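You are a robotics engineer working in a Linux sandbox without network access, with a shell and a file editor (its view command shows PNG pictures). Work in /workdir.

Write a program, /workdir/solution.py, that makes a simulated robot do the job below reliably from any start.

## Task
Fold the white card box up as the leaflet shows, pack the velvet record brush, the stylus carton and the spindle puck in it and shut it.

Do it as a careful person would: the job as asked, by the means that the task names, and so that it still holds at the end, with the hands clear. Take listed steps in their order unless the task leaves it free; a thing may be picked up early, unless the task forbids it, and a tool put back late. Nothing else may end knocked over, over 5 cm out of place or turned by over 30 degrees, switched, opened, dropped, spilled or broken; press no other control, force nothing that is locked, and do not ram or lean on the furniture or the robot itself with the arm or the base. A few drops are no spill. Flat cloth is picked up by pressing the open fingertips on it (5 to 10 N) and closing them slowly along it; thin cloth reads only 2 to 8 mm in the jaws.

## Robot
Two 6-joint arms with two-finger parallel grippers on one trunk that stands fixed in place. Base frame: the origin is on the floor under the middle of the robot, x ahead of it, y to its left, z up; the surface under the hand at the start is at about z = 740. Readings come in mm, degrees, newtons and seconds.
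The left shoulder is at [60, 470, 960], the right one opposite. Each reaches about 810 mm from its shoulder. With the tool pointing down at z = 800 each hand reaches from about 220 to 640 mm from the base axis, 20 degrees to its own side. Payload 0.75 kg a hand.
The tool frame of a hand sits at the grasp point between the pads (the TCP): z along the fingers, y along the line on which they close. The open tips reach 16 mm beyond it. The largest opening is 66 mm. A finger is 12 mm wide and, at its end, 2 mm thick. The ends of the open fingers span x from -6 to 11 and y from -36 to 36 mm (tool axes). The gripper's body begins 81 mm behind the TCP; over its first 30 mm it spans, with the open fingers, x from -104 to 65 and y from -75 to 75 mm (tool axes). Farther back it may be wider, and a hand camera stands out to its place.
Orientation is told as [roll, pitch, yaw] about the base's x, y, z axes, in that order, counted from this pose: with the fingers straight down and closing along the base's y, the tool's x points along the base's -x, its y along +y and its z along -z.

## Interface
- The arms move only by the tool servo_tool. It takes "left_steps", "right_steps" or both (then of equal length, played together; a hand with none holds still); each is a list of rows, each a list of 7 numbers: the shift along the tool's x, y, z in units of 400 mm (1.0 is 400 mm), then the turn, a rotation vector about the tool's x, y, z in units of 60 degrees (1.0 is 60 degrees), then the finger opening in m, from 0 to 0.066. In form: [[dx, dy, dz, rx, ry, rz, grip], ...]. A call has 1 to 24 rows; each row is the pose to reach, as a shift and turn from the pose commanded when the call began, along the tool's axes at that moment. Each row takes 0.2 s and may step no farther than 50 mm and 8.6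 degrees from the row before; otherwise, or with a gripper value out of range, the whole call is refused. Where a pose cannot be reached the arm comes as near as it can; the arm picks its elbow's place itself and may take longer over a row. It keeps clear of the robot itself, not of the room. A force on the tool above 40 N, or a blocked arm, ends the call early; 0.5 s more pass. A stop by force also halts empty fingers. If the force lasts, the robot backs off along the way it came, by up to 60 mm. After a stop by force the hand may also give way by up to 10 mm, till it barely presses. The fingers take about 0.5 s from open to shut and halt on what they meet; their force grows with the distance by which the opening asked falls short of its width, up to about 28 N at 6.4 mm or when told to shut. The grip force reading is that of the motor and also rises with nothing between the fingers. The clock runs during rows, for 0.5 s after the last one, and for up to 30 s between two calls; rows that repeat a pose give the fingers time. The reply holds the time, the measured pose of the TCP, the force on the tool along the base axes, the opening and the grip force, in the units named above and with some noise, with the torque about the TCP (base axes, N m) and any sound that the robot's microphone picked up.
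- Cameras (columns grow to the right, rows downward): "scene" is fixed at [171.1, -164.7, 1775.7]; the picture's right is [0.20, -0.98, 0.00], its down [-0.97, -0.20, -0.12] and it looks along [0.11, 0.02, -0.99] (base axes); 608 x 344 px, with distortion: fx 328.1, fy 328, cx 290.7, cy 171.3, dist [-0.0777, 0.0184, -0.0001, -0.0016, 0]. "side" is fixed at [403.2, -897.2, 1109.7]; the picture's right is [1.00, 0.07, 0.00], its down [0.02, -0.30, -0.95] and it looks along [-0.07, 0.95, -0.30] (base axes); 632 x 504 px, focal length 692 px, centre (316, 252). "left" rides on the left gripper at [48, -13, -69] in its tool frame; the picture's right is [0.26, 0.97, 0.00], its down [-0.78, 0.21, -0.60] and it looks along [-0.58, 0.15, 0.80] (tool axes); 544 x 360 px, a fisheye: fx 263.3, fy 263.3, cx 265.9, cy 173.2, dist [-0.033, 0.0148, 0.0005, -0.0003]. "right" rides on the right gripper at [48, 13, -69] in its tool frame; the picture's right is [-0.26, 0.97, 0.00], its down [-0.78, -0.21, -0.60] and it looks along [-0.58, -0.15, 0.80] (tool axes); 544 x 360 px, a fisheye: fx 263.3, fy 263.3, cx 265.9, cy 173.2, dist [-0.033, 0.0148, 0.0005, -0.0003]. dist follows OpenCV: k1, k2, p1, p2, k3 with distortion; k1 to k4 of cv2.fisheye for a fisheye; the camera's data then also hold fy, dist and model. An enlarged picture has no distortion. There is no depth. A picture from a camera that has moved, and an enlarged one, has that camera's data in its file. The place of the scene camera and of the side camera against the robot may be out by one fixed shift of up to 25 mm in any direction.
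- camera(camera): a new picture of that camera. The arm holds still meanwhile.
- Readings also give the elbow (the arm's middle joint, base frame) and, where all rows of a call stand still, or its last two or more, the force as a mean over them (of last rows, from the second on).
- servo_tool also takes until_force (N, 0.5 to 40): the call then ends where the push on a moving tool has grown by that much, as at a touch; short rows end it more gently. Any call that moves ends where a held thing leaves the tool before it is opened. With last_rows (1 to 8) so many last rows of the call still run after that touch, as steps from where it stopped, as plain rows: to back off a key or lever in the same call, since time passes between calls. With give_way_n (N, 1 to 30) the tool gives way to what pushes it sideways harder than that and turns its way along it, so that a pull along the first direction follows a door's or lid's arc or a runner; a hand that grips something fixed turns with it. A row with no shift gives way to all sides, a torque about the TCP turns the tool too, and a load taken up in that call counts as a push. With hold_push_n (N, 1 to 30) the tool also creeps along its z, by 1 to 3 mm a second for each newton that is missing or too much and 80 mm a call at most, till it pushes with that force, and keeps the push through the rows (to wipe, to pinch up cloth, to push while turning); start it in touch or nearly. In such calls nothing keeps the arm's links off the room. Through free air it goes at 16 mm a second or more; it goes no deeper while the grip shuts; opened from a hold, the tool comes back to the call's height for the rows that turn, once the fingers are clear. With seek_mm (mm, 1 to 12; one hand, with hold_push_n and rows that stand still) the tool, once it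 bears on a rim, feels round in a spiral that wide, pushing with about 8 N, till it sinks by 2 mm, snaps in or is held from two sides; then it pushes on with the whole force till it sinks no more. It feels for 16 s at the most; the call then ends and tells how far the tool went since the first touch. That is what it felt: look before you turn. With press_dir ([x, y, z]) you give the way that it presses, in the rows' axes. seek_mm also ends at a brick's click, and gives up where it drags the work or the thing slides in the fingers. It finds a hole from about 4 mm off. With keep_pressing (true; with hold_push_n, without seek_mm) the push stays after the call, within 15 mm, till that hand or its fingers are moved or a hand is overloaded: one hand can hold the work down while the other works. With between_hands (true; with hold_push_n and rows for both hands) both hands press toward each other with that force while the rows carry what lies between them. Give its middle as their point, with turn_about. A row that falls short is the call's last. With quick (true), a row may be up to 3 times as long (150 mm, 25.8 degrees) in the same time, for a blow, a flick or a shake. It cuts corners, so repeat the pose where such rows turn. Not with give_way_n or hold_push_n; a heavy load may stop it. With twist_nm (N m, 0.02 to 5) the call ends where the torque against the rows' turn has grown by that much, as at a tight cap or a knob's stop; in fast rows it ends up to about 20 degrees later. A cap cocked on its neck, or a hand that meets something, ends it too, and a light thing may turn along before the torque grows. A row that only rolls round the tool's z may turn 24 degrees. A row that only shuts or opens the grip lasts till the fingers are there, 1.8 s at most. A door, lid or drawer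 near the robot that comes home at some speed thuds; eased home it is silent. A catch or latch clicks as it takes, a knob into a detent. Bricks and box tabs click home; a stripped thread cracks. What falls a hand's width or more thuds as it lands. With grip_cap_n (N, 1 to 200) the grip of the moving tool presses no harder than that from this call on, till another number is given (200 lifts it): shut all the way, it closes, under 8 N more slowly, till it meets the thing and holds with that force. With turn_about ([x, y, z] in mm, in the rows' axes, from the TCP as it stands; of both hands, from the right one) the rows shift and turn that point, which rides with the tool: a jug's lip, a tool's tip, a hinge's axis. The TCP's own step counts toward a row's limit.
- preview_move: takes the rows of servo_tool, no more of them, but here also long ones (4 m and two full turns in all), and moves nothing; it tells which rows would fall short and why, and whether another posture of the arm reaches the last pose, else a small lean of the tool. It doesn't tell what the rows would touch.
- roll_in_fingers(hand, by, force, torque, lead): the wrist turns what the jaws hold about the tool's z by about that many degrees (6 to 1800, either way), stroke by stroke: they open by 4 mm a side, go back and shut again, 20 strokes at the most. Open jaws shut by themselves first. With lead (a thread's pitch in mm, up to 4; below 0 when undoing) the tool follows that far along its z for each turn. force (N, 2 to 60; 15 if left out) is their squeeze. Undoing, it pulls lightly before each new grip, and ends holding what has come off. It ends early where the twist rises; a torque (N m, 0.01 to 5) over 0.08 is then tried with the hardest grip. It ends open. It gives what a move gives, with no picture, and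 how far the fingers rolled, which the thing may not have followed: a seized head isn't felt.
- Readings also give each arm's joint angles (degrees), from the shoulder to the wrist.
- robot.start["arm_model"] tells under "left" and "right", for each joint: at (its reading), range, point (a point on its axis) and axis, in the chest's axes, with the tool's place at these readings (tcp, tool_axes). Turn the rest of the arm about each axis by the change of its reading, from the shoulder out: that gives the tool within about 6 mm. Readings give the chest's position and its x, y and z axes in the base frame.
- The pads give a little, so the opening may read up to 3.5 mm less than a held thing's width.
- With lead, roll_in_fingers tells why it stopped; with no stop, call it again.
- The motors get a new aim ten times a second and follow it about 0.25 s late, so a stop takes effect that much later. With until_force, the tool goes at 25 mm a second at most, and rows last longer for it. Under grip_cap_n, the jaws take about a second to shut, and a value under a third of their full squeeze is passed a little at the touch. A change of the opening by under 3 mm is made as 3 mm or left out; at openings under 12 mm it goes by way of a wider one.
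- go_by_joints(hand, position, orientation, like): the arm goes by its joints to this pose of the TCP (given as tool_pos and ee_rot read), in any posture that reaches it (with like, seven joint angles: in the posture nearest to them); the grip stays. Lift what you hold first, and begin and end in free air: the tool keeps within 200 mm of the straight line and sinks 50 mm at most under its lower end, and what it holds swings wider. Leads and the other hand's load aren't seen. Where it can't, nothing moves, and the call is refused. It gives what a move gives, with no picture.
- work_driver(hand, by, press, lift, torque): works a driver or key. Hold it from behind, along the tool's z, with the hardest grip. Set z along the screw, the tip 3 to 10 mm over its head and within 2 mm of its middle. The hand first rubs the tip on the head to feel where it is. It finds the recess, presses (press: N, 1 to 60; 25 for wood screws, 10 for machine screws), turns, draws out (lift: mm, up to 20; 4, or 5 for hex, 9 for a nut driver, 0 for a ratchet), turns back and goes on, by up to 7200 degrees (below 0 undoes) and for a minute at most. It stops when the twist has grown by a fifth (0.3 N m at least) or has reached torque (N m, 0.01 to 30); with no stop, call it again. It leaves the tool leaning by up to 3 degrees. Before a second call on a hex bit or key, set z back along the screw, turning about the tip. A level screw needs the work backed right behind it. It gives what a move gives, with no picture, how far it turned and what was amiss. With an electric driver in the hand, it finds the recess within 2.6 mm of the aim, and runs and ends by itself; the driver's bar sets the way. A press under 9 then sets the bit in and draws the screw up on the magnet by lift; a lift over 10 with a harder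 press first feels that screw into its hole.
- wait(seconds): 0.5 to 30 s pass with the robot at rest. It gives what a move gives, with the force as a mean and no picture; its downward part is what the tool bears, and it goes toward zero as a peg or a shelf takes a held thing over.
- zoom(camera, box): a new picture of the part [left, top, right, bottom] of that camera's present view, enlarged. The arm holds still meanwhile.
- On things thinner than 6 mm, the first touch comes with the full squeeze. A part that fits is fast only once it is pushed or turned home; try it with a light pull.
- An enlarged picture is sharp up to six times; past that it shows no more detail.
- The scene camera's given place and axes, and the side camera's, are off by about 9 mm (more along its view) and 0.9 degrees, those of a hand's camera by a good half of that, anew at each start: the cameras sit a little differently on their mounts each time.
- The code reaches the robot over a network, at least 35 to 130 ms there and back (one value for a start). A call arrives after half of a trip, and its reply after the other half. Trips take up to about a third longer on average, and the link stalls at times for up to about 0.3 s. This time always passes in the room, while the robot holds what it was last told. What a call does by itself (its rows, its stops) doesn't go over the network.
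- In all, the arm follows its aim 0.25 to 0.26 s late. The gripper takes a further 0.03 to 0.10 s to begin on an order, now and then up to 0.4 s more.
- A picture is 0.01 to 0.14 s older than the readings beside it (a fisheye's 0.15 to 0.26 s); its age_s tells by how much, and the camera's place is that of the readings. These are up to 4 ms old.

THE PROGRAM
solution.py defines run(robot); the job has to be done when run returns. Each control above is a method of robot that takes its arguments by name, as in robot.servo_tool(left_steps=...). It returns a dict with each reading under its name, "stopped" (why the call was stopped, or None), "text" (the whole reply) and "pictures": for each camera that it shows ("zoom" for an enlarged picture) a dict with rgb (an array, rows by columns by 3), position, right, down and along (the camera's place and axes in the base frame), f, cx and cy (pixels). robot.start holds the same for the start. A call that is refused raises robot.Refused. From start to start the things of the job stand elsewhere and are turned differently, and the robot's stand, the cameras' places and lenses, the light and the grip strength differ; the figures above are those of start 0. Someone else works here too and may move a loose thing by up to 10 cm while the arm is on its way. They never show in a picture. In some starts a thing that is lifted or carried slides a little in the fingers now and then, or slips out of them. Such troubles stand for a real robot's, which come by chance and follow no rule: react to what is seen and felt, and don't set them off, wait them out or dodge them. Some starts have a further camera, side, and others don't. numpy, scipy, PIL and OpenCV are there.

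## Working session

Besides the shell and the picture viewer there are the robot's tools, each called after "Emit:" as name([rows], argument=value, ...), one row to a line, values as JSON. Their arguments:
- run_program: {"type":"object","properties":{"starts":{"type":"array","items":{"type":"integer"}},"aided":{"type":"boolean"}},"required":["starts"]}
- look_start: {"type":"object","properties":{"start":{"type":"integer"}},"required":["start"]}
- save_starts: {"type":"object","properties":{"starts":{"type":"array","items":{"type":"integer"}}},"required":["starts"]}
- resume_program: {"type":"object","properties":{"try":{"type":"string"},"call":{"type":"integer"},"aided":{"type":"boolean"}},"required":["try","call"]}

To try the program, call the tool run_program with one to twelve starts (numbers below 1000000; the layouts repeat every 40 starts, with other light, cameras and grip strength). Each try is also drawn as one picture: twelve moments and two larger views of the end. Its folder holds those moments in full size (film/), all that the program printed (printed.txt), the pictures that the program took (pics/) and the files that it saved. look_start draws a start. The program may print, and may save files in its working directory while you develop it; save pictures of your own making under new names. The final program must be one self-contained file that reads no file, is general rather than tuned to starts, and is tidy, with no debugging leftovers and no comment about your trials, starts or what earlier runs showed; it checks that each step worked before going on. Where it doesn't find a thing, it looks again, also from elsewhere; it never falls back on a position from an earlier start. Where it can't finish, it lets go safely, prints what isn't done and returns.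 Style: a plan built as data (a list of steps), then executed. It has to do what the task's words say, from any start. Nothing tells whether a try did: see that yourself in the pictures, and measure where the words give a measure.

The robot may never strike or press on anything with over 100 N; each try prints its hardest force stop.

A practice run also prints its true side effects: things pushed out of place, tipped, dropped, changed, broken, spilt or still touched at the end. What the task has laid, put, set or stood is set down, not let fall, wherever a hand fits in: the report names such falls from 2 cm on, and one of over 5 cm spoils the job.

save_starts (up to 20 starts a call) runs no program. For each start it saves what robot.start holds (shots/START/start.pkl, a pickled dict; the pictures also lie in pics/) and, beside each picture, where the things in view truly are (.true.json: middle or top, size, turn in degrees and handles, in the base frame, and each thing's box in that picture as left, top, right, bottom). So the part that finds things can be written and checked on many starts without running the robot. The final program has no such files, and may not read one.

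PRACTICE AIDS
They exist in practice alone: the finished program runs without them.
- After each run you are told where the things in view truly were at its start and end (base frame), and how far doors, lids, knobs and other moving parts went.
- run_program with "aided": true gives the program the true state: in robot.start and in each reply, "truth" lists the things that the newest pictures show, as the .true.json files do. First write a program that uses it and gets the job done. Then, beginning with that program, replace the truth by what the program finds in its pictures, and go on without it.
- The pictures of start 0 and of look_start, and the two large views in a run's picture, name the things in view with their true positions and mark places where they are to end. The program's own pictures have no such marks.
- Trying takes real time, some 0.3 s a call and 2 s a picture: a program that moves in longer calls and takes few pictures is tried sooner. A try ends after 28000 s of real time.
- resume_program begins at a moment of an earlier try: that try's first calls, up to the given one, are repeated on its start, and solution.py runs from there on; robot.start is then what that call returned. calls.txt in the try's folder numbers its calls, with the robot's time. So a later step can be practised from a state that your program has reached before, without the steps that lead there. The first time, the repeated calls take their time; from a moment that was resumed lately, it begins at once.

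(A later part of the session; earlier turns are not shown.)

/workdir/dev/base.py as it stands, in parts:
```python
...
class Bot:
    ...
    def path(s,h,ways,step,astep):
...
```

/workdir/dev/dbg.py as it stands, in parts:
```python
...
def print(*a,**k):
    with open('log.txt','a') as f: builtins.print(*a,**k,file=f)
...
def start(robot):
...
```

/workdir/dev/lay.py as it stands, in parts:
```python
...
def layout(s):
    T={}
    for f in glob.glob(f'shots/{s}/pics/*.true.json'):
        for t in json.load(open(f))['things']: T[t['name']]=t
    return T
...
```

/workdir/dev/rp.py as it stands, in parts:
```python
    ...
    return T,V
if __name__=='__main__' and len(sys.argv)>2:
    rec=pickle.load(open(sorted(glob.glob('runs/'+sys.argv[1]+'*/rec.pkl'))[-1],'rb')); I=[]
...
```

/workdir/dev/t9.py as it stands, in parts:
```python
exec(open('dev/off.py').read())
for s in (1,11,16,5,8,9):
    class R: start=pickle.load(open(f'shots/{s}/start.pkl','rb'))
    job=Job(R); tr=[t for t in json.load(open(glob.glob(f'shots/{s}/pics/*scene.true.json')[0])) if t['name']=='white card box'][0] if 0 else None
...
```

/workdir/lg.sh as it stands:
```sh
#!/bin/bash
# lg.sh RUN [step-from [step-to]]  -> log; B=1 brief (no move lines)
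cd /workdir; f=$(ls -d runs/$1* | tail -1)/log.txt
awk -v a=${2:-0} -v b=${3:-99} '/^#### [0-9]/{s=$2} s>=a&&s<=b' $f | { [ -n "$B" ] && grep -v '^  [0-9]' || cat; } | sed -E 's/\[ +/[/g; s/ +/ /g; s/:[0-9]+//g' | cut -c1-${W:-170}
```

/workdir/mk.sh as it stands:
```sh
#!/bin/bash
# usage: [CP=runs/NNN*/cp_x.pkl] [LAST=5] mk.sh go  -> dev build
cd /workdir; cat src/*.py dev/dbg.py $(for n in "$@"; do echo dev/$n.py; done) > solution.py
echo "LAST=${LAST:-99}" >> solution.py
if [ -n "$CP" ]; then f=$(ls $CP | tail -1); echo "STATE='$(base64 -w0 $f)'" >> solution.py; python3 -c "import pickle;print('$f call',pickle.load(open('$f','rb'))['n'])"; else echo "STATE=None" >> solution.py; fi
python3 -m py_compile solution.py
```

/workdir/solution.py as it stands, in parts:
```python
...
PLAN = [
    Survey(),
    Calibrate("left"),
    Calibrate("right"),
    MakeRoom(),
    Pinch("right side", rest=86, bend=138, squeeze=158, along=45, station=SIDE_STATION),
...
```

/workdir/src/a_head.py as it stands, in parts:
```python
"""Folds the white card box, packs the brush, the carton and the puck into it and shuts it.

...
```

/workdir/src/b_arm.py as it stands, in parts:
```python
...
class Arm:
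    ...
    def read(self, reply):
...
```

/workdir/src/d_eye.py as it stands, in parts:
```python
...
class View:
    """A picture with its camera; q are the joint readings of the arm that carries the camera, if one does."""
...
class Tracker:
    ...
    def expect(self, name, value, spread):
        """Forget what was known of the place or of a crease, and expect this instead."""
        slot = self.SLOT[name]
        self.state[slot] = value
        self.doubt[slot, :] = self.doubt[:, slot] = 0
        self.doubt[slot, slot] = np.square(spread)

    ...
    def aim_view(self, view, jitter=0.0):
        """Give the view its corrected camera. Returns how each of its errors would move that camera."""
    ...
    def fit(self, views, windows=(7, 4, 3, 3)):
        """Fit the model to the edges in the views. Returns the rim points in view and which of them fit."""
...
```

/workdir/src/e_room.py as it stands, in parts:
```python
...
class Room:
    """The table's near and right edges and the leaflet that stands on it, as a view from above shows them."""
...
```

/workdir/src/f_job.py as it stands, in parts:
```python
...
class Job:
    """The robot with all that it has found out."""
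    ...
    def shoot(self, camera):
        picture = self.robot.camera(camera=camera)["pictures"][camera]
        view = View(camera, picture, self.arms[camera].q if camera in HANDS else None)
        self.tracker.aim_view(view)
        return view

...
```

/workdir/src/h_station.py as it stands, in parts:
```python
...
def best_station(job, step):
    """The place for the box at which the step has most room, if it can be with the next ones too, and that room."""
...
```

```bash
cd /workdir && cat > dev/t10.py <<'EOF'
exec(open('dev/off.py').read()); sys.path.insert(0,'dev'); from lay import layout
def mkjob(s):
    class R: start=pickle.load(open(f'shots/{s}/start.pkl','rb'))
    job=Job(R); T=job.tracker; v=View('scene',R.start['pictures']['scene']); L=layout(s); b=L['white card box']
    T.expect('place',[*b['centre'][:2],b['yaw']],(1,1,.5)); T.fit([v],(20,12,7,4,3,3)); T.aim_view(v); job.room=Room(v,T.box); job.room.near=min(job.room.near,295); job.room.right=min(job.room.right,-355)
    return job,L
if __name__=='__main__':
  for s in range(20):
    job,L=mkjob(s); o=f"{s} lf{L.get('box leaflet',{}).get('centre')}"
    for i,st in enumerate(PLAN):
        if i in(4,5,6,7,8,9,11,12,13,14,15):
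            p,m=best_station(job,st); o+=f" {i}:{int(p[0])},{int(p[1])},{int(p[2])}={m:.0f}"
            if i>5 and abs(p-last).max()<1: o=o[:o.rindex(' ')]+f' ={m:.0f}'
            last=p
    print(o)
EOF
python3 dev/t10.py
```

```text
0 lfNone 4:424,66,21=13 5:424,82,15=11 6:400,-30,0=14 =13 8:380,-34,-6=12 9:400,-30,0=13 11:380,-34,-6=12 12:368,-34,-9=10 13:372,-34,-9=10 14:400,2,3=22 15:396,2,3=13
1 lfNone 4:420,94,9=13 5:424,94,12=13 6:408,-6,0=30 =21 8:400,2,-3=25 =21 =38 =39 =15 14:400,2,3=36 15:396,2,3=13
2 lfNone 4:420,94,9=13 5:424,94,12=13 6:408,-6,0=26 =21 8:400,2,-3=14 =14 =14 =14 =14 14:400,2,3=14 15:400,-2,3=14
3 lfNone 4:420,94,9=13 5:424,94,12=13 6:408,-6,0=26 =21 8:400,2,-3=14 =14 =14 =14 =14 14:400,2,3=14 15:400,-2,3=14
4 lfNone 4:420,94,9=13 5:424,94,12=13 6:408,-6,0=30 =21 8:400,2,-3=25 =21 =38 =39 =15 14:400,2,3=36 15:396,2,3=13
5 lfNone 4:420,94,9=13 5:424,94,12=13 6:408,-6,0=30 =21 8:400,2,-3=25 =21 =38 =39 =15 14:400,2,3=36 15:396,2,3=13
6 lf[660.0, 256.0, 873.0] 4:420,94,9=13 5:424,94,12=13 6:408,-14,0=21 =21 =19 =21 =21 12:404,-6,0=12 13:408,-6,0=13 14:400,2,3=14 15:400,-2,3=14
7 lfNone 4:420,94,9=13 5:424,94,12=13 6:408,-6,0=30 =21 8:400,2,-3=25 =21 =38 =39 =15 14:400,2,3=36 15:396,2,3=13
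8 lfNone 4:376,70,9=12 5:400,62,3=-4 6:392,2,6=13 =13 =13 9:384,-14,-3=5 11:392,2,6=13 =13 13:388,-14,-3=1 14:392,2,6=13 =13
9 lfNone 4:416,74,12=11 5:420,94,9=11 6:400,2,0=19 =13 8:392,-26,-3=17 =13 =19 12:368,-26,-9=12 13:408,-6,0=12 14:400,2,3=32 15:396,2,3=13
10 lfNone 4:420,94,9=13 5:424,94,12=12 6:408,-6,0=30 =21 8:400,2,-3=25 =21 =34 =20 =15 14:400,2,3=36 15:396,2,3=13
11 lfNone 4:420,94,9=13 5:424,94,12=13 6:408,-6,0=26 =21 8:400,2,-3=14 =14 =14 =14 =14 14:400,2,3=14 15:400,-2,3=14
12 lfNone 4:404,94,0=8 5:412,98,3=8 6:404,-2,0=19 =17 =19 =17 =19 =10 13:400,2,-3=15 14:400,2,3=27 15:396,2,3=13
13 lfNone 4:396,70,6=12 5:408,94,0=6 6:400,2,0=16 =13 =16 =13 =16 =7 13:396,2,-3=11 14:400,2,3=16 15:396,2,3=13
14 lfNone 4:420,94,9=13 5:424,94,12=13 6:408,-6,0=30 =21 8:400,2,-3=25 =21 =27 =27 =15 14:400,2,3=27 15:396,2,3=13
15 lfNone 4:420,94,9=13 5:424,94,12=13 6:408,-6,0=26 =21 8:400,2,-3=14 =14 =14 =14 =14 14:400,2,3=14 15:400,-2,3=14
16 lfNone 4:404,106,-3=9 5:404,110,-6=8 6:404,-2,0=13 =13 8:400,2,-3=13 =13 =13 =13 =13 14:400,2,3=14 15:400,-2,3=14
17 lfNone 4:424,70,18=15 5:428,78,18=13 6:400,-10,0=14 =13 =14 =13 =14 12:400,-34,0=11 13:420,-30,3=12 14:400,2,3=22 15:396,2,3=13
18 lf[651.0, 180.0, 873.0] 4:388,70,3=13 5:404,86,0=4 6:400,2,0=11 =11 =11 =11 =11 12:396,2,0=9 13:396,2,-3=11 14:400,2,3=15 15:396,2,3=13
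19 lfNone 4:420,94,9=13 5:424,94,12=13 6:408,-6,0=30 =21 8:400,2,-3=25 =21 =31 =21 =15 14:400,2,3=36 15:396,2,3=13
```

```bash
cd /workdir && CP='runs/057_start8/cp_4.pkl' LAST=11 ./mk.sh go
```

```text
runs/057_start8/cp_4.pkl call 157
```

Emit:
resume_program(try="057_start8", call=157, aided=true)

```text
start 8: the program ran to its end; ended at 1210 s after 279 calls; force stops 0; side effects: none; picture: runs/059_start8/film.png
truly, at the start (base frame, mm): white card box middle [343.0, 69.0, 741.0], turned 3.0 degrees; velvet record brush middle [423.0, -366.0, 750.0], turned -64.0 degrees; white card box inside top [342.0, 71.0, 743.0], turned 3.0 degrees; stylus carton middle [437.0, -241.0, 749.0], turned 93.0 degrees; spindle puck middle [465.0, -150.0, 748.0], turned 19.0 degrees; white card box back wall middle [336.0, 177.0, 741.0], turned to -0.0 degrees (shut 90.0, open 0.0); white card box left side middle [230.0, 62.0, 741.0], turned to -0.0 degrees (shut 90.0, open 0.0); white card box right side middle [456.0, 76.0, 741.0], turned to -0.0 degrees (shut 90.0, open 0.0); white card box front wall middle [349.0, -39.0, 741.0], turned to -0.0 degrees (shut 90.0, open 0.0); white card box left back ear middle [223.0, 170.0, 741.0], turned to 0.0 degrees (shut 90.0, open 0.0); white card box right back ear middle [449.0, 183.0, 741.0], turned to 0.0 degrees (shut 90.0, open 0.0); white card box wall top middle [351.0, -69.0, 741.0], turned to -0.0 degrees (shut 90.0, open 0.0); white card box left front ear middle [236.0, -45.0, 741.0], turned to -0.0 degrees (shut 90.0, open 0.0); white card box right front ear middle [462.0, -32.0, 741.0], turned to -0.0 degrees (shut 90.0, open 0.0); white card box inner wall middle [352.0, -98.0,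 741.0], turned to -0.0 degrees (shut 90.0, open 0.0); white card box lid middle [330.0, 280.0, 741.0], turned to 0.0 degrees (shut 90.0, open 0.0)
truly, at the end (base frame, mm): white card box middle [399.0, 8.0, 742.0], turned 4.0 degrees; velvet record brush middle [423.0, -366.0, 750.0], turned -64.0 degrees; white card box inside top [399.0, 9.0, 743.0], turned 4.0 degrees; stylus carton middle [306.0, -271.0, 749.0], turned 179.0 degrees; spindle puck middle [522.0, -239.0, 748.0], turned 17.0 degrees; white card box wall top middle [404.0, -71.0, 795.0], turned to 79.4 degrees (shut 90.0, open 0.0); white card box front wall middle [405.0, -74.0, 768.0], turned to 89.6 degrees (shut 90.0, open 0.0); white card box left front ear middle [347.0, -75.0, 768.0], turned to 89.6 degrees (shut 90.0, open 0.0); white card box inner wall middle [404.0, -67.0, 770.0], turned to 99.7 degrees (shut 90.0, open 0.0); white card box right front ear middle [461.0, -66.0, 768.0], turned to 89.6 degrees (shut 90.0, open 0.0); white card box lid flap middle [377.0, 317.0, 742.0], turned to 0.0 degrees (shut 90.0, open 0.0); white card box lid middle [384.0, 218.0, 741.0], turned to -0.0 degrees (shut 90.0, open 0.0); white card box right lid wing middle [486.0, 229.0, 742.0], turned to 0.1 degrees (shut 90.0, open 0.0); white card box left side middle [312.0, 1.0, 768.0], turned to 89.9 degrees (shut 90.0, open 0.0); white card box left lid wing middle [281.0, 214.0, 742.0], turned to 1.3 degrees (shut 90.0, open 0.0); white card box right side middle [485.0, 14.0, 768.0], turned to 90.1 degrees (shut 90.0, open 0.0)
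truly, parts that move: white card box back wall turns from 90 (shut) to 0 (open) degrees: -0 at the start, -0.2 to 0.2 on the way, -0 at the end; white card box left side turns from 90 (shut) to 0 (open) degrees: -0 at the start, -0 to 149.8 on the way, 89.9 at the end; white card box right side turns from 90 (shut) to 0 (open) degrees: -0 at the start, -0 to 92.5 on the way, 90.1 at the end; white card box front wall turns from 90 (shut) to 0 (open) degrees: -0 at the start, -0.1 to 90.5 on the way, 89.6 at the end; white card box left back ear turns from 90 (shut) to 0 (open) degrees: 0 at the start, -40.7 to 169.3 on the way, 94.6 at the end; white card box right back ear turns from 90 (shut) to 0 (open) degrees: 0 at the start, -34.5 to 170.2 on the way, 94.4 at the end; white card box wall top turns from 90 (shut) to 0 (open) degrees: -0 at the start, -0 to 97.2 on the way, 79.4 at the end; white card box left front ear turns from 90 (shut) to 0 (open) degrees: -0 at the start, -40.7 to 160.5 on the way, 89.6 at the end
```

```bash
cd /workdir && B=1 ./lg.sh 059_start8 5; CP='runs/059_start8/cp_11.pkl' ./mk.sh go
```

```text
#### 5 fold the left side call 157 t=0
> slide [344.7 70.5 4.6] -> [412. 78. 6.]
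* 163 look<slide l+r ok 140/144 at [345. 70.2 4.8] d[4. 0.2 0.8]
* 174 look<slide l+r ok 200/214 at [409.2 76. 6.5] d[4.2 1. 0.5]
* 179 look<approach l+r ok 504/531 at [408.5 76.2 6.3] d[3.5 1.2 0.3]
* 187 look<do l+r ok 513/544 at [408.8 75.7 6.3] d[3.8 0.7 0.3] LS=14(+0~1.1)
* 196 look<do l+r ok 467/499 at [414.5 76. 6. ] d[3.5 1. 0. ] LS=31(+0~0.7)
!! stopped stopped in row 18 (left hand): the held thing left the tool; the commanded pose is now the measured one
A stroke on the left side broke off: stopped in row 18 (left hand): the held thing left the tool; the commanded pose is now the measured one
* 207 look<do l+r ok 384/454 at [426.7 78.6 5.4] d[2.7 2.6 0.4] LS=45(+0~0.6)
> slide [426.7 78.6 5.4] -> [412. 78. 6.]
* 212 look<slide l+r ok 140/159 at [427.9 77.1 5.5] d[3.9 1.1 0.5]
* 224 look<slide l+r ok 186/192 at [413.4 77.8 6. ] d[4.4 0.8 1. ]
* 229 look<approach l+r ok 418/443 at [413. 77.5 5.7] d[4. 0.5 0.7]
!! stopped stopped in row 2 (left hand): the held thing left the tool; the commanded pose is now the measured one
A stroke on the left side broke off: stopped in row 2 (left hand): the held thing left the tool; the commanded pose is now the measured one
* 240 look<do l+r ok 396/436 at [413.2 77.8 5.9] d[2.2 1.8 0.9] LS=77(+1~0.4)
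* 251 look<do l+r ok 459/496 at [421. 75.4 5.7] d[4. 0.4 0.7] LS=88(+1~0.3) LBE=-19(-0~1.0) LFE=-19(-0~0.5)
#### 6 turn the right front ear in call 251 t=612.9
> slide [421. 75.4 5.7] -> [400. 2. 3.]
* 256 look<slide l+r ok 142/146 at [421.4 75.7 5.8] d[4.4 0.7 0.8]
* 269 look<slide l+r ok 159/161 at [401.5 5.4 3. ] d[4.5 0.4 0. ]
* 273 look<approach l+r ok 430/453 at [401.1 5.8 3. ] d[4.1 0.8 -0. ]
* 279 look<approach r ok 87/94 at [401.2 6. 2.9] d[4.2 1. -0.1]
* 284 look<do r ok 93/106 at [399.7 5.4 2.1] d[3.7 0.4 0.1] RFE=48(-0~0.7)
* 292 look<do r ok 111/116 at [400.2 5.7 2.1] d[4.2 0.7 0.1] RFE=87(+0~0.7)
#### 7 turn the left front ear in call 293 t=704.8
* 298 look<approach l+r ok 416/445 at [400. 5.2 2.3] d[4. 1.2 0.3]
* 303 look<approach r ok 95/104 at [399.8 5. 2.3] d[3.8 -0. 0.3]
* 308 look<do r ok 96/101 at [402.2 6.7 3.9] d[4.2 0.7 -0.1] LFE=44(-0~0.7)
* 317 look<do r ok 82/96 at [400.7 7.6 4.7] d[1.7 1.6 0.7] LFE=88(+1~0.8)
#### 8 turn the right back ear in call 318 t=760.5
* 323 look<approach r+l ok 503/542 at [402.6 6.9 4.1] d[3.6 0.9 0.1]
* 330 look<approach l ok 145/152 at [403.2 7.6 4.2] d[4.2 0.6 0.2]
* 335 look<do l ok 131/142 at [403.6 7.8 4.3] d[4.6 0.8 0.3] RBE=47(-1~0.8)
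* 342 look<do l ok 170/176 at [402.2 7.7 4.4] d[4.2 0.7 0.4] RBE=95(-0~0.7)
#### 9 turn the left back ear in call 343 t=819.4
* 348 look<approach r+l ok 475/520 at [402.5 7.5 4.5] d[3.5 0.5 0.5]
* 355 look<approach l ok 159/160 at [403.1 7.9 4.6] d[4.1 0.9 0.6]
* 360 look<do l ok 145/149 at [403.6 7.6 4.7] d[4.6 0.6 0.7] LBE=47(-1~0.7)
* 367 look<do l ok 156/158 at [403.5 7.7 4.5] d[4.5 0.7 0.5] LBE=94(+1~0.7)
#### 10 fold the inner wall call 368 t=874.4
* 373 look<approach r+l ok 341/377 at [402.9 8.1 4.5] d[3.9 0.1 0.5]
* 382 look<do l+r ok 347/376 at [402.3 7.4 4.2] d[4.3 0.4 0.2] WT=-3(+3~2.6) IW=9(-3~3.0)
#### 11 roll the front wall over the ears call 382 t=902.1
* 387 look<approach l+r ok 379/420 at [402.3 7.6 4.1] d[4.3 0.6 0.1] WT=-3(+3~2.6) IW=9(-3~2.9)
* 390 look<do r ok 223/258 at [401.7 7.5 4.2] d[3.7 0.5 0.2] WT=-3(+3~2.5) IW=9(-3~3.0)
!! heard click, click
* 409 look<do l+r ok 470/515 at [402.2 8. 4.5] d[3.2 0. 0.5] RFE=87(+3~1.9) FW=87(+2~1.1) WT=68(+12~3.5) IW=90(+10~4.0)
* 411 look<look_again l+r FAIL 513/582 at [402.2 8. 4.5] d[3.2 0. 0.5] RFE=87(+3~1.9) FW=87(+2~1.1) WT=68(+12~3.5) IW=90(+10~4.0)
* 414 look_again s ok 341/377 at [402.9 8.2 4.6] d[3.9 0.2 0.6] RFE=87(+3~2.4) FW=89(+1~0.8) WT=8(+72~3.8) IW=89(+11~3.8)
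* 418 look<look_again l+r FAIL 505/626 at [402.9 8.2 4.6] d[3.9 0.2 0.6] RFE=87(+3~2.4) FW=89(+1~0.8) WT=8(+72~3.8) IW=89(+11~3.8)
While trying to roll the front wall over the ears: the box is not seen where it should be
* 420 look<look_again l+r FAIL 501/622 at [402.9 8.2 4.6] d[3.9 0.2 0.6] RFE=87(+3~2.4) FW=89(+1~0.8) WT=8(+72~3.8) IW=89(+11~3.8)
* 423 look_again s ok 337/375 at [402.5 8.3 4.6] d[3.5 0.3 0.6] RFE=87(+3~2.8) FW=89(+1~0.8) WT=8(+72~3.8) IW=89(+11~3.8)
* 427 look<look_again l+r FAIL 505/622 at [402.5 8.3 4.6] d[3.5 0.3 0.6] RFE=87(+3~2.8) FW=89(+1~0.8) WT=8(+72~3.8) IW=89(+11~3.8)
While trying to roll the front wall over the ears: the box is not seen where it should be
* 429 look<look_again l+r FAIL 506/626 at [402.5 8.3 4.6] d[3.5 0.3 0.6] RFE=87(+3~2.8) FW=89(+1~0.8) WT=8(+72~3.8) IW=89(+11~3.8)
* 432 look_again s ok 337/376 at [402.8 8.3 4.6] d[3.8 0.3 0.6] RFE=87(+3~3.2) FW=89(+1~0.8) WT=8(+72~3.8) IW=89(+11~3.7)
* 436 look<look_again l+r FAIL 508/623 at [402.8 8.3 4.6] d[3.8 0.3 0.6] RFE=87(+3~3.2) FW=89(+1~0.8) WT=8(+72~3.8) IW=89(+11~3.7)
While trying to roll the front wall over the ears: the box is not seen where it should be
#### FAILED 11ls: cannot access 'runs/059_start8/cp_11.pkl': No such file or directory
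Traceback (most recent call last):
  File "<string>", line 1, in <module>
    import pickle;print(' call',pickle.load(open('','rb'))['n'])
                                            ~~~~^^^^^^^^^
FileNotFoundError: [Errno 2] No such file or directory: ''
```

```bash
cd /workdir && ./lg.sh 059_start8 5 5 | sed -n '/^\* 187/,/^\* 207/p;/^\* 229/,/^\* 251/p'; ./lg.sh 059_start8 10 11 | sed -n '1,/^\* 409/p'
```

```text
* 187 look<do l+r ok 513/544 at [408.8 75.7 6.3] d[3.8 0.7 0.3] LS=14(+0~1.1)
 188 travel<hover l [-98.2 58.6 95. ] e [1.4 0.6 0. ] F [-6 9 2] o65.7/0.0 
 189 travel<press l [-76.9 58.3 9.2] e [0.2 0.3 0.2] F [0 -3 4] o65.7/0.1 
 190 press<set_on l [-76.9 58.4 2.6] e [0.2 0.4 -0.4] F [2 -4 23] o65.7/1.1 
 191 stroke<do l [-77.4 58.4 2.8] e [-0.5 0. 0.2] F [-7 6 22] o60.7/6.7 
 192 stroke<do l [-81.4 58.4 4.3] e [-4.5 0. 0.8] F [-11 9 22] o51.8/5.7 LS=65.0
 193 come_off<do l [-77.1 57. 11.2] e [-0.2 -1.4 0.7] F [4 -10 -5] o66.0/0.0 box=(411,75,742,6,0) LS=30.9 LW=1.3
 194 travel<hover l [-110. 57.9 95.5] e [-0.1 -0.5 0.5] F [0 0 -6] o66.0/0.0 
* 196 look<do l+r ok 467/499 at [414.5 76. 6. ] d[3.5 1. 0. ] LS=31(+0~0.7)
 197 travel<hover l [-98.4 58.7 94.3] e [1.2 0.7 -0.7] F [-5 9 0] o66.0/0.1 
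 198 travel<press l [-71.9 58.5 8.6] e [-0.3 0.5 -0.4] F [1 0 4] o66.0/0.1 
 199 press<set_on l [-71.8 58.5 2.8] e [-0.2 0.5 -0.2] F [0 0 21] o66.0/0.1 
 200 stroke<do l [-72.1 58.9 2.7] e [-0.3 0.3 -0.1] F [-6 7 19] o58.4/6.9 
!! stopped stopped in row 18 (left hand): the held thing left the tool; the commanded pose is now the measured one
 201 stroke<do l [-87.7 58.4 19.7] e [0. 0. 0.] F [-7 7 2] o41.6/0.8 box=(424,76,741,5,0) RS=91.6 LS=77.2
A stroke on the left side broke off: stopped in row 18 (left hand): the held thing left the tool; the commanded pose is now the measured one
 202 come_off<do l [-72.8 58.4 4.3] e [0.3 -0.1 -0.6] F [6 -4 19] o42.2/2.1 
 203 come_off<do l [-73.2 58.6 9.4] e [-0.1 0.1 -2.5] F [6 -9 -5] o66.0/0.0 LS=45.9
 204 travel<hover l [-106.9 59.4 91.9] e [-0.7 0.9 -3.1] F [0 0 -6] o66.0/0.1 
* 207 look<do l+r ok 384/454 at [426.7 78.6 5.4] d[2.7 2.6 0.4] LS=45(+0~0.6)
* 229 look<approach l+r ok 418/443 at [413. 77.5 5.7] d[4. 0.5 0.7]
 230 travel<press l [-62.7 58.3 9. ] e [0.7 0.3 -0. ] F [0 -2 4] o66.0/0.1 
 231 press<set_on l [-63. 58.9 2.8] e [0.4 0.9 -0.2] F [2 -5 22] o66.0/0.3 
 232 stroke<do l [-63.4 59.2 2.9] e [-0.3 0.3 0.2] F [-4 7 19] o55.8/1.0 LS=49.0
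 233 stroke<do l [-64.9 59.3 4.5] e [-1.9 0.4 0.9] F [-8 7 22] o14.5/4.5 LS=137.0 LBE=-4.5 LFE=-4.5
!! stopped stopped in row 2 (left hand): the held thing left the tool; the commanded pose is now the measured one
 234 stroke<do l [-72. 59.2 11.3] e [0. 0. 0.] F [-8 7 5] o9.9/2.2 LBE=-5.5 LFE=-5.4
A stroke on the left side broke off: stopped in row 2 (left hand): the held thing left the tool; the commanded pose is now the measured one
 235 come_off<do l [-68.4 58.8 5. ] e [0.1 -0.5 -2.6] F [1 -1 18] o10.9/7.0 LS=138.4
 236 come_off<do l [-67.4 60.2 10.9] e [1.2 1. -3.8] F [6 -9 -4] o66.0/0.1 box=(411,76,742,5,0) LS=77.6 LBE=-0.8 LFE=-0.8
 237 travel<hover l [-101.8 60.6 91. ] e [-0.2 1.4 -4. ] F [0 0 -7] o66.0/0.2 
* 240 look<do l+r ok 396/436 at [413.2 77.8 5.9] d[2.2 1.8 0.9] LS=77(+1~0.4)
 241 travel<hover l [-100. 57.2 96.3] e [-0.4 -0.8 1.3] F [-5 8 0] o66.0/0.1 
 242 travel<press l [-42.9 58.4 9.4] e [-0.3 0.4 0.4] F [1 -2 4] o66.0/0.0 
 243 press<set_on l [-43.6 59.7 2.9] e [-1. 1.7 -0.1] F [-4 3 21] o65.7/0.0 
 244 press_over<do l [-43.6 59.5 4.3] e [-0. -0.2 0.6] F [-10 8 17] o64.0/0.1 LS=94.1
 245 press_over<do l [-47.8 61.2 4.1] e [-4.3 1.5 0.3] F [-15 11 22] o27.7/0.2 LS=133.0
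 246 press_over<do l [-46.9 60.8 3.9] e [-3.4 1.1 0.1] F [-15 11 22] o19.5/10.8 LS=147.9 LBE=-31.2 LFE=-31.2
 248 come_off<do l [-42.6 57.5 11.2] e [1. -2.2 0.5] F [7 -9 -4] o65.7/0.1 box=(417,75,742,5,0) LS=88.9 LBE=-19.0 LFE=-19.0
 249 travel<hover l [-77. 58.7 95. ] e [-0.4 -1. -0. ] F [-2 -1 -5] o65.7/0.3 
* 251 look<do l+r ok 459/496 at [421. 75.4 5.7] d[4. 0.4 0.7] LS=88(+1~0.3) LBE=-19(-0~1.0) LFE=-19(-0~0.5)
#### 10 fold the inner wall call 368 t=874.4
 370 travel<watch l [25.2 310. 245.6] e [1. 1. 0.6] F [2 -2 -4] o66.0/0.0 
 371 travel<hover r [-6.9 -170.8 88.4] e [-1.9 0.1 -6.6] F [-1 0 -6] o66.0/0.1 
* 373 look<approach r+l ok 341/377 at [402.9 8.1 4.5] d[3.9 0.1 0.5]
 374 travel<press r [-7.4 -139.8 2.8] e [-2.4 -1.9 -6.2] F [2 1 8] o65.7/0.1 
 375 settle<press r [-4.7 -138.6 6.1] e [0.3 -0.7 -2.9] F [-2 -1 -5] o66.0/0.0 
 376 press<set_on r [-2.3 -138.4 3.3] e [2.7 -0.5 0.3] F [8 6 23] o65.0/0.0 
 377 stroke<do r [-2.6 -140. 3. ] e [-0.2 -1.7 -0.2] F [-5 -8 21] o54.8/10.0 box=(399,6,742,4,0)
 378 stroke<do r [-2.1 -139.7 4. ] e [0.2 -1.3 0.2] F [-6 -10 25] o53.8/9.1 IW=24.0 WT=11.2
 379 come_off<do r [-6.1 -139.6 7.1] e [-3.8 -1.3 -3.7] F [8 7 -5] o65.3/0.0 IW=5.9 WT=0.1
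 380 travel<hover r [-4.5 -172.1 89.1] e [-2.2 -0.8 -5.9] F [0 0 -6] o65.3/0.1 
* 382 look<do l+r ok 347/376 at [402.3 7.4 4.2] d[4.3 0.4 0.2] WT=-3(+3~2.6) IW=9(-3~3.0)
#### 11 roll the front wall over the ears call 382 t=902.1
 383 travel<watch r [-21.9 -268.5 145.1] e [-2. 0.8 -4.9] F [8 4 -2] o65.3/0.0 
 385 travel<hover l [0.6 39.4 119.7] e [0.6 -0.6 -0.3] F [-6 8 2] o66.0/0.1 
* 387 look<approach l+r ok 379/420 at [402.3 7.6 4.1] d[4.3 0.6 0.1] WT=-3(+3~2.6) IW=9(-3~2.9)
 388 travel<press l [-0.4 39.7 8.4] e [-0.4 -0.3 -0.6] F [-6 5 5] o0.0/19.2 
 389 press<hold_down l [0.2 39.7 3.4] e [0.2 -0.3 0.4] F [4 -2 17] o0.0/18.9 
* 390 look<do r ok 223/258 at [401.7 7.5 4.2] d[3.7 0.5 0.2] WT=-3(+3~2.5) IW=9(-3~3.0)
 391 travel<lift r [-0.9 -206.7 0.7] e [-0.9 -2.7 -5.3] F [-8 -3 7] o0.0/19.3 
 392 settle<lift r [0.1 -204.1 3.8] e [0.1 -0.1 -2.2] F [-2 0 -6] o0.0/19.5 
 394 lift<do r [0.9 -62.3 90.5] e [0.9 -1.8 -2.7] F [-11 -12 1] o0.0/19.5 RFE=89.2 IW=18.3 FW=85.6 WT=25.2
 395 roll_over<do r [0.7 -62. 91.5] e [0.7 -1.5 -1.6] F [10 11 0] o56.1/0.1 IW=16.4 FW=88.2 WT=22.5
 396 roll_over<do r [-1.3 -51.8 23.4] e [-1.3 -0.8 -0.6] F [0 -1 9] o32.3/2.3 RS=90.1 IW=46.9 WT=97.2 LS=90.1 LFE=89.9
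 397 roll_over<do r [-0.4 -60.9 17.1] e [-0.4 1.1 3.1] F [-13 -15 9] o23.4/13.0 IW=64.9 FW=89.5 WT=94.9
 398 roll_over<do r [-0.6 -83.8 19.5] e [-0.6 -0.5 4.5] F [8 9 2] o21.8/20.5 IW=75.4 WT=86.6
 399 roll_over<do r [0.2 -82.2 18.6] e [0.2 1.1 3.6] F [5 2 4] o8.9/17.6 box=(399,8,741,4,0) IW=109.8 WT=70.3
!! heard click, click
 400 roll_over<do r [0.4 -83.6 18.7] e [0.4 -0.3 3.7] F [-11 -13 9] o9.2/18.3 IW=100.9 FW=90.5 WT=79.5
 401 roll_over<do r [-0.6 -91.2 12. ] e [-0.6 -1.2 -3. ] F [11 12 -6] o30.4/0.0 IW=99.7 FW=89.6
 402 roll_over<do r [0.1 -90.6 92.9] e [0.1 -0.6 -2.1] F [0 0 -7] o30.4/0.1 
 403 let_go<do l [0.8 40.5 28.3] e [-0. 0.8 -0.1] F [7 -8 -7] o0.0/19.2 
 405 travel<watch l [22.6 309.6 245.2] e [-0.1 0.4 0.2] F [9 -6 -1] o66.0/0.0 
 407 travel<watch r [-20.9 -268.8 145. ] e [-1.2 0.5 -5. ] F [7 4 -2] o66.0/0.1 
* 409 look<do l+r ok 470/515 at [402.2 8. 4.5] d[3.2 0. 0.5] RFE=87(+3~1.9) FW=87(+2~1.1) WT=68(+12~3.5) IW=90(+10~4.0)
```

```bash
cd /workdir && ./lg.sh 059_start8 5 10 | grep -E '^ [0-9]+ [a-z_<]+ r ' | sed -n '1,200p' | cut -c1-120 | tail -62
```

```text
 217 settle<press r [-1.1 -105.6 9.9] e [0.1 0.7 0.9] F [4 3 -5] o0.0/19.5 
 218 press<slide r [-1.2 -105.8 2.5] e [-0. 0.5 -0.5] F [0 0 15] o0.0/19.4 
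 219 slide<slide r [-15.4 -103.8 2.8] e [0.6 -0.4 0.2] F [16 8 11] o0.0/19.9 
 220 let_go<slide r [1.1 -106.3 29.5] e [2.2 -0.5 1.9] F [4 4 -5] o0.0/19.6 
 222 travel<hover r [1. -108.1 125.9] e [2.1 -2.3 -4.1] F [0 0 -5] o66.0/0.1 
 226 travel<watch r [-31.1 -269.2 146.3] e [0.3 -1. -3.7] F [11 8 -2] o66.0/0.1 
 254 travel<hover r [-1.2 -109.6 98.8] e [-1.2 -1.6 -11.2] F [-14 -14 -1] o66.0/0.0 
 259 travel<press r [-3. -110.1 2.7] e [-2.3 -1.9 -6.3] F [4 3 12] o0.0/18.5 
 260 settle<press r [-1.8 -109.4 2.8] e [-1.1 -1.2 -6.2] F [7 8 -3] o0.0/18.8 
 261 settle<press r [-1. -108.4 5.1] e [-0.3 -0.2 -3.9] F [4 5 -6] o0.0/19.1 
 262 press<slide r [0.9 -106.9 2.8] e [1.6 1.3 -0.2] F [-6 -6 15] o0.0/18.4 
 263 slide<slide r [-34.5 -178.7 3. ] e [-1.5 -0.6 0.1] F [10 11 13] o0.0/18.3 
 264 slide<slide r [-34.6 -178.9 2.9] e [-3. -1.6 0. ] F [-7 -1 17] o0.0/18.7 
 265 let_go<slide r [-1. -107.2 23. ] e [-3.3 -1. -4.8] F [0 0 -5] o0.0/18.9 
 267 travel<hover r [0.7 -105.7 120.2] e [-1.6 0.5 -9.8] F [-1 -1 -6] o66.0/0.0 
 270 travel<watch r [-15.5 -270.4 142. ] e [-1.2 -0.8 -8. ] F [9 5 -1] o66.0/0.1 
 278 travel<hover r [54.2 -121.5 85.6] e [-1.3 -0.6 -9.4] F [-9 -6 2] o66.0/0.0 
 280 travel<sweep r [123.5 -114.5 5.4] e [-1.6 -3.8 -5.6] F [1 -2 11] o66.0/0.1 
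 281 sweep<do r [50.4 -78.5 6.6] e [1.4 -2.1 -4.4] F [-8 -8 6] o66.0/0.0 RFE=96.6
 282 sweep<do r [69.1 -109.8 6.8] e [-5.1 4.1 -4.2] F [-12 -3 6] o65.3/0.1 RFE=47.6
 283 travel<hover r [40.2 -120.5 86.2] e [-1. -1.8 -8.8] F [-1 -1 -5] o66.0/0.0 
 285 travel<squeeze r [71.9 -121.1 6.1] e [-1.7 -3. -4.9] F [-2 -2 11] o66.0/0.0 
 286 settle<squeeze r [73.8 -117.4 8.1] e [0.2 0.7 -2.9] F [-2 -2 -3] o66.0/0.2 
 287 squeeze<do r [54.8 -61.2 6.7] e [-0.2 -3.6 -4.3] F [-12 -11 6] o66.0/0.1 RS=88.5 RFE=120.2
 288 squeeze<do r [56.1 -59.4 6.6] e [1. -1.8 -4.4] F [5 3 -4] o34.6/0.2 RFE=123.5
 289 squeeze<do r [74.9 -47.9 6.7] e [3.5 -4.4 -4.3] F [-9 -10 5] o15.5/0.4 RS=90.2 RFE=158.6
 290 squeeze<do r [51.1 -93.4 6.5] e [-1.8 1.7 -4.5] F [12 9 -4] o65.7/0.3 RFE=87.5
 291 travel<hover r [85. -102.4 86.1] e [-0.9 -2.7 -8.9] F [0 0 -6] o65.7/0.1 
 295 travel<watch r [-11.7 -271.4 144. ] e [-2. -1.6 -6. ] F [9 5 0] o65.7/0.0 
 302 travel<hover r [-57.9 -122. 85.2] e [-2.4 -1.1 -9.8] F [-2 -2 3] o65.7/0.0 
 304 travel<sweep r [-122.7 -116.3 6.7] e [-2.1 -1.1 -4.3] F [1 -2 10] o65.3/0.1 
 305 sweep<do r [-45.8 -80.8 6.9] e [3.2 -4.4 -4.1] F [-8 -12 6] o65.7/0.1 LS=87.3 LFE=90.8
 306 sweep<do r [-74.6 -114.7 6.7] e [-0.5 -0.7 -4.3] F [8 6 -4] o65.7/0.1 LFE=44.2
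 307 travel<hover r [-43.4 -118.8 87.3] e [-2.2 -0.2 -7.7] F [-1 0 -6] o65.7/0.1 
 309 travel<squeeze r [-80.1 -120.2 6.1] e [-4.1 -1.5 -4.9] F [-2 -3 10] o65.0/0.1 
 310 settle<squeeze r [-77.2 -120.6 6.6] e [-1.2 -1.9 -4.4] F [5 5 -5] o65.7/0.1 
 311 settle<squeeze r [-75.6 -119.5 10.6] e [0.4 -0.8 -0.4] F [-1 0 -6] o65.7/0.0 
 312 squeeze<do r [-54.3 -57.8 8.7] e [0.7 -0.2 -2.3] F [-7 -8 3] o65.7/0.1 LFE=127.3
 313 squeeze<do r [-54.2 -57.5 9.1] e [0.8 0.2 -1.9] F [-8 -7 4] o34.6/0.1 LS=84.7
 314 squeeze<do r [-70.1 -42.3 9.5] e [1.3 1.2 -1.5] F [-4 -7 3] o16.8/0.9 box=(399,6,741,4,0) LS=87.1 LFE=160.5
 315 squeeze<do r [-52.7 -94.7 9.5] e [0.2 0.4 -1.5] F [7 7 -6] o66.0/0.0 LS=85.6 LFE=88.8
 316 travel<hover r [-86.8 -100.3 87.6] e [-0.9 -0.6 -7.4] F [0 0 -7] o66.0/0.0 
 321 travel<hover r [0.3 -111.6 111.7] e [-0.5 -1.2 -8.3] F [-7 -4 2] o66.0/0.0 
 324 travel<press r [-1.8 -117.3 3.3] e [-1.8 -2.3 -5.7] F [0 0 7] o0.0/19.5 
 325 settle<press r [-0.5 -116.8 3.7] e [-0.5 -1.8 -5.3] F [7 6 -6] o0.0/19.1 
 326 settle<press r [-0.3 -114.6 7.9] e [-0.3 0.4 -1.1] F [6 5 -7] o0.0/19.4 
 327 press<hold_down r [0.1 -115.1 2.9] e [0.1 -0.1 -0.1] F [0 0 14] o0.0/19.3 
 343 let_go<do r [-0.9 -115.3 27.4] e [-0.7 0.6 -0.5] F [-1 0 -6] o0.0/19.5 
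 346 travel<hover r [-0.5 -110.6 112.3] e [-1.3 -0.2 -7.7] F [0 0 -5] o65.7/0.1 
 349 travel<press r [-2.8 -116. 3.3] e [-2.8 -1. -5.7] F [1 0 6] o0.0/19.9 
 350 settle<press r [-0.9 -116.3 4.9] e [-0.9 -1.3 -4.1] F [0 0 -5] o0.0/19.0 
 351 settle<press r [-2.3 -115.7 7. ] e [-2.3 -0.7 -2. ] F [5 4 -6] o0.0/19.6 
 352 press<hold_down r [-1. -115. 3.1] e [-1. 0. 0.1] F [0 0 16] o0.0/19.2 
 368 let_go<do r [-1.6 -113.5 26. ] e [0.3 1.5 -2.1] F [-1 -1 -6] o0.0/19.7 box=(399,8,742,4,0)
 371 travel<hover r [-6.9 -170.8 88.4] e [-1.9 0.1 -6.6] F [-1 0 -6] o66.0/0.1 
 374 travel<press r [-7.4 -139.8 2.8] e [-2.4 -1.9 -6.2] F [2 1 8] o65.7/0.1 
 375 settle<press r [-4.7 -138.6 6.1] e [0.3 -0.7 -2.9] F [-2 -1 -5] o66.0/0.0 
 376 press<set_on r [-2.3 -138.4 3.3] e [2.7 -0.5 0.3] F [8 6 23] o65.0/0.0 
 377 stroke<do r [-2.6 -140. 3. ] e [-0.2 -1.7 -0.2] F [-5 -8 21] o54.8/10.0 box=(399,6,742,4,0)
 378 stroke<do r [-2.1 -139.7 4. ] e [0.2 -1.3 0.2] F [-6 -10 25] o53.8/9.1 IW=24.0 WT=11.2
 379 come_off<do r [-6.1 -139.6 7.1] e [-3.8 -1.3 -3.7] F [8 7 -5] o65.3/0.0 IW=5.9 WT=0.1
 380 travel<hover r [-4.5 -172.1 89.1] e [-2.2 -0.8 -5.9] F [0 0 -6] o65.3/0.1 
```

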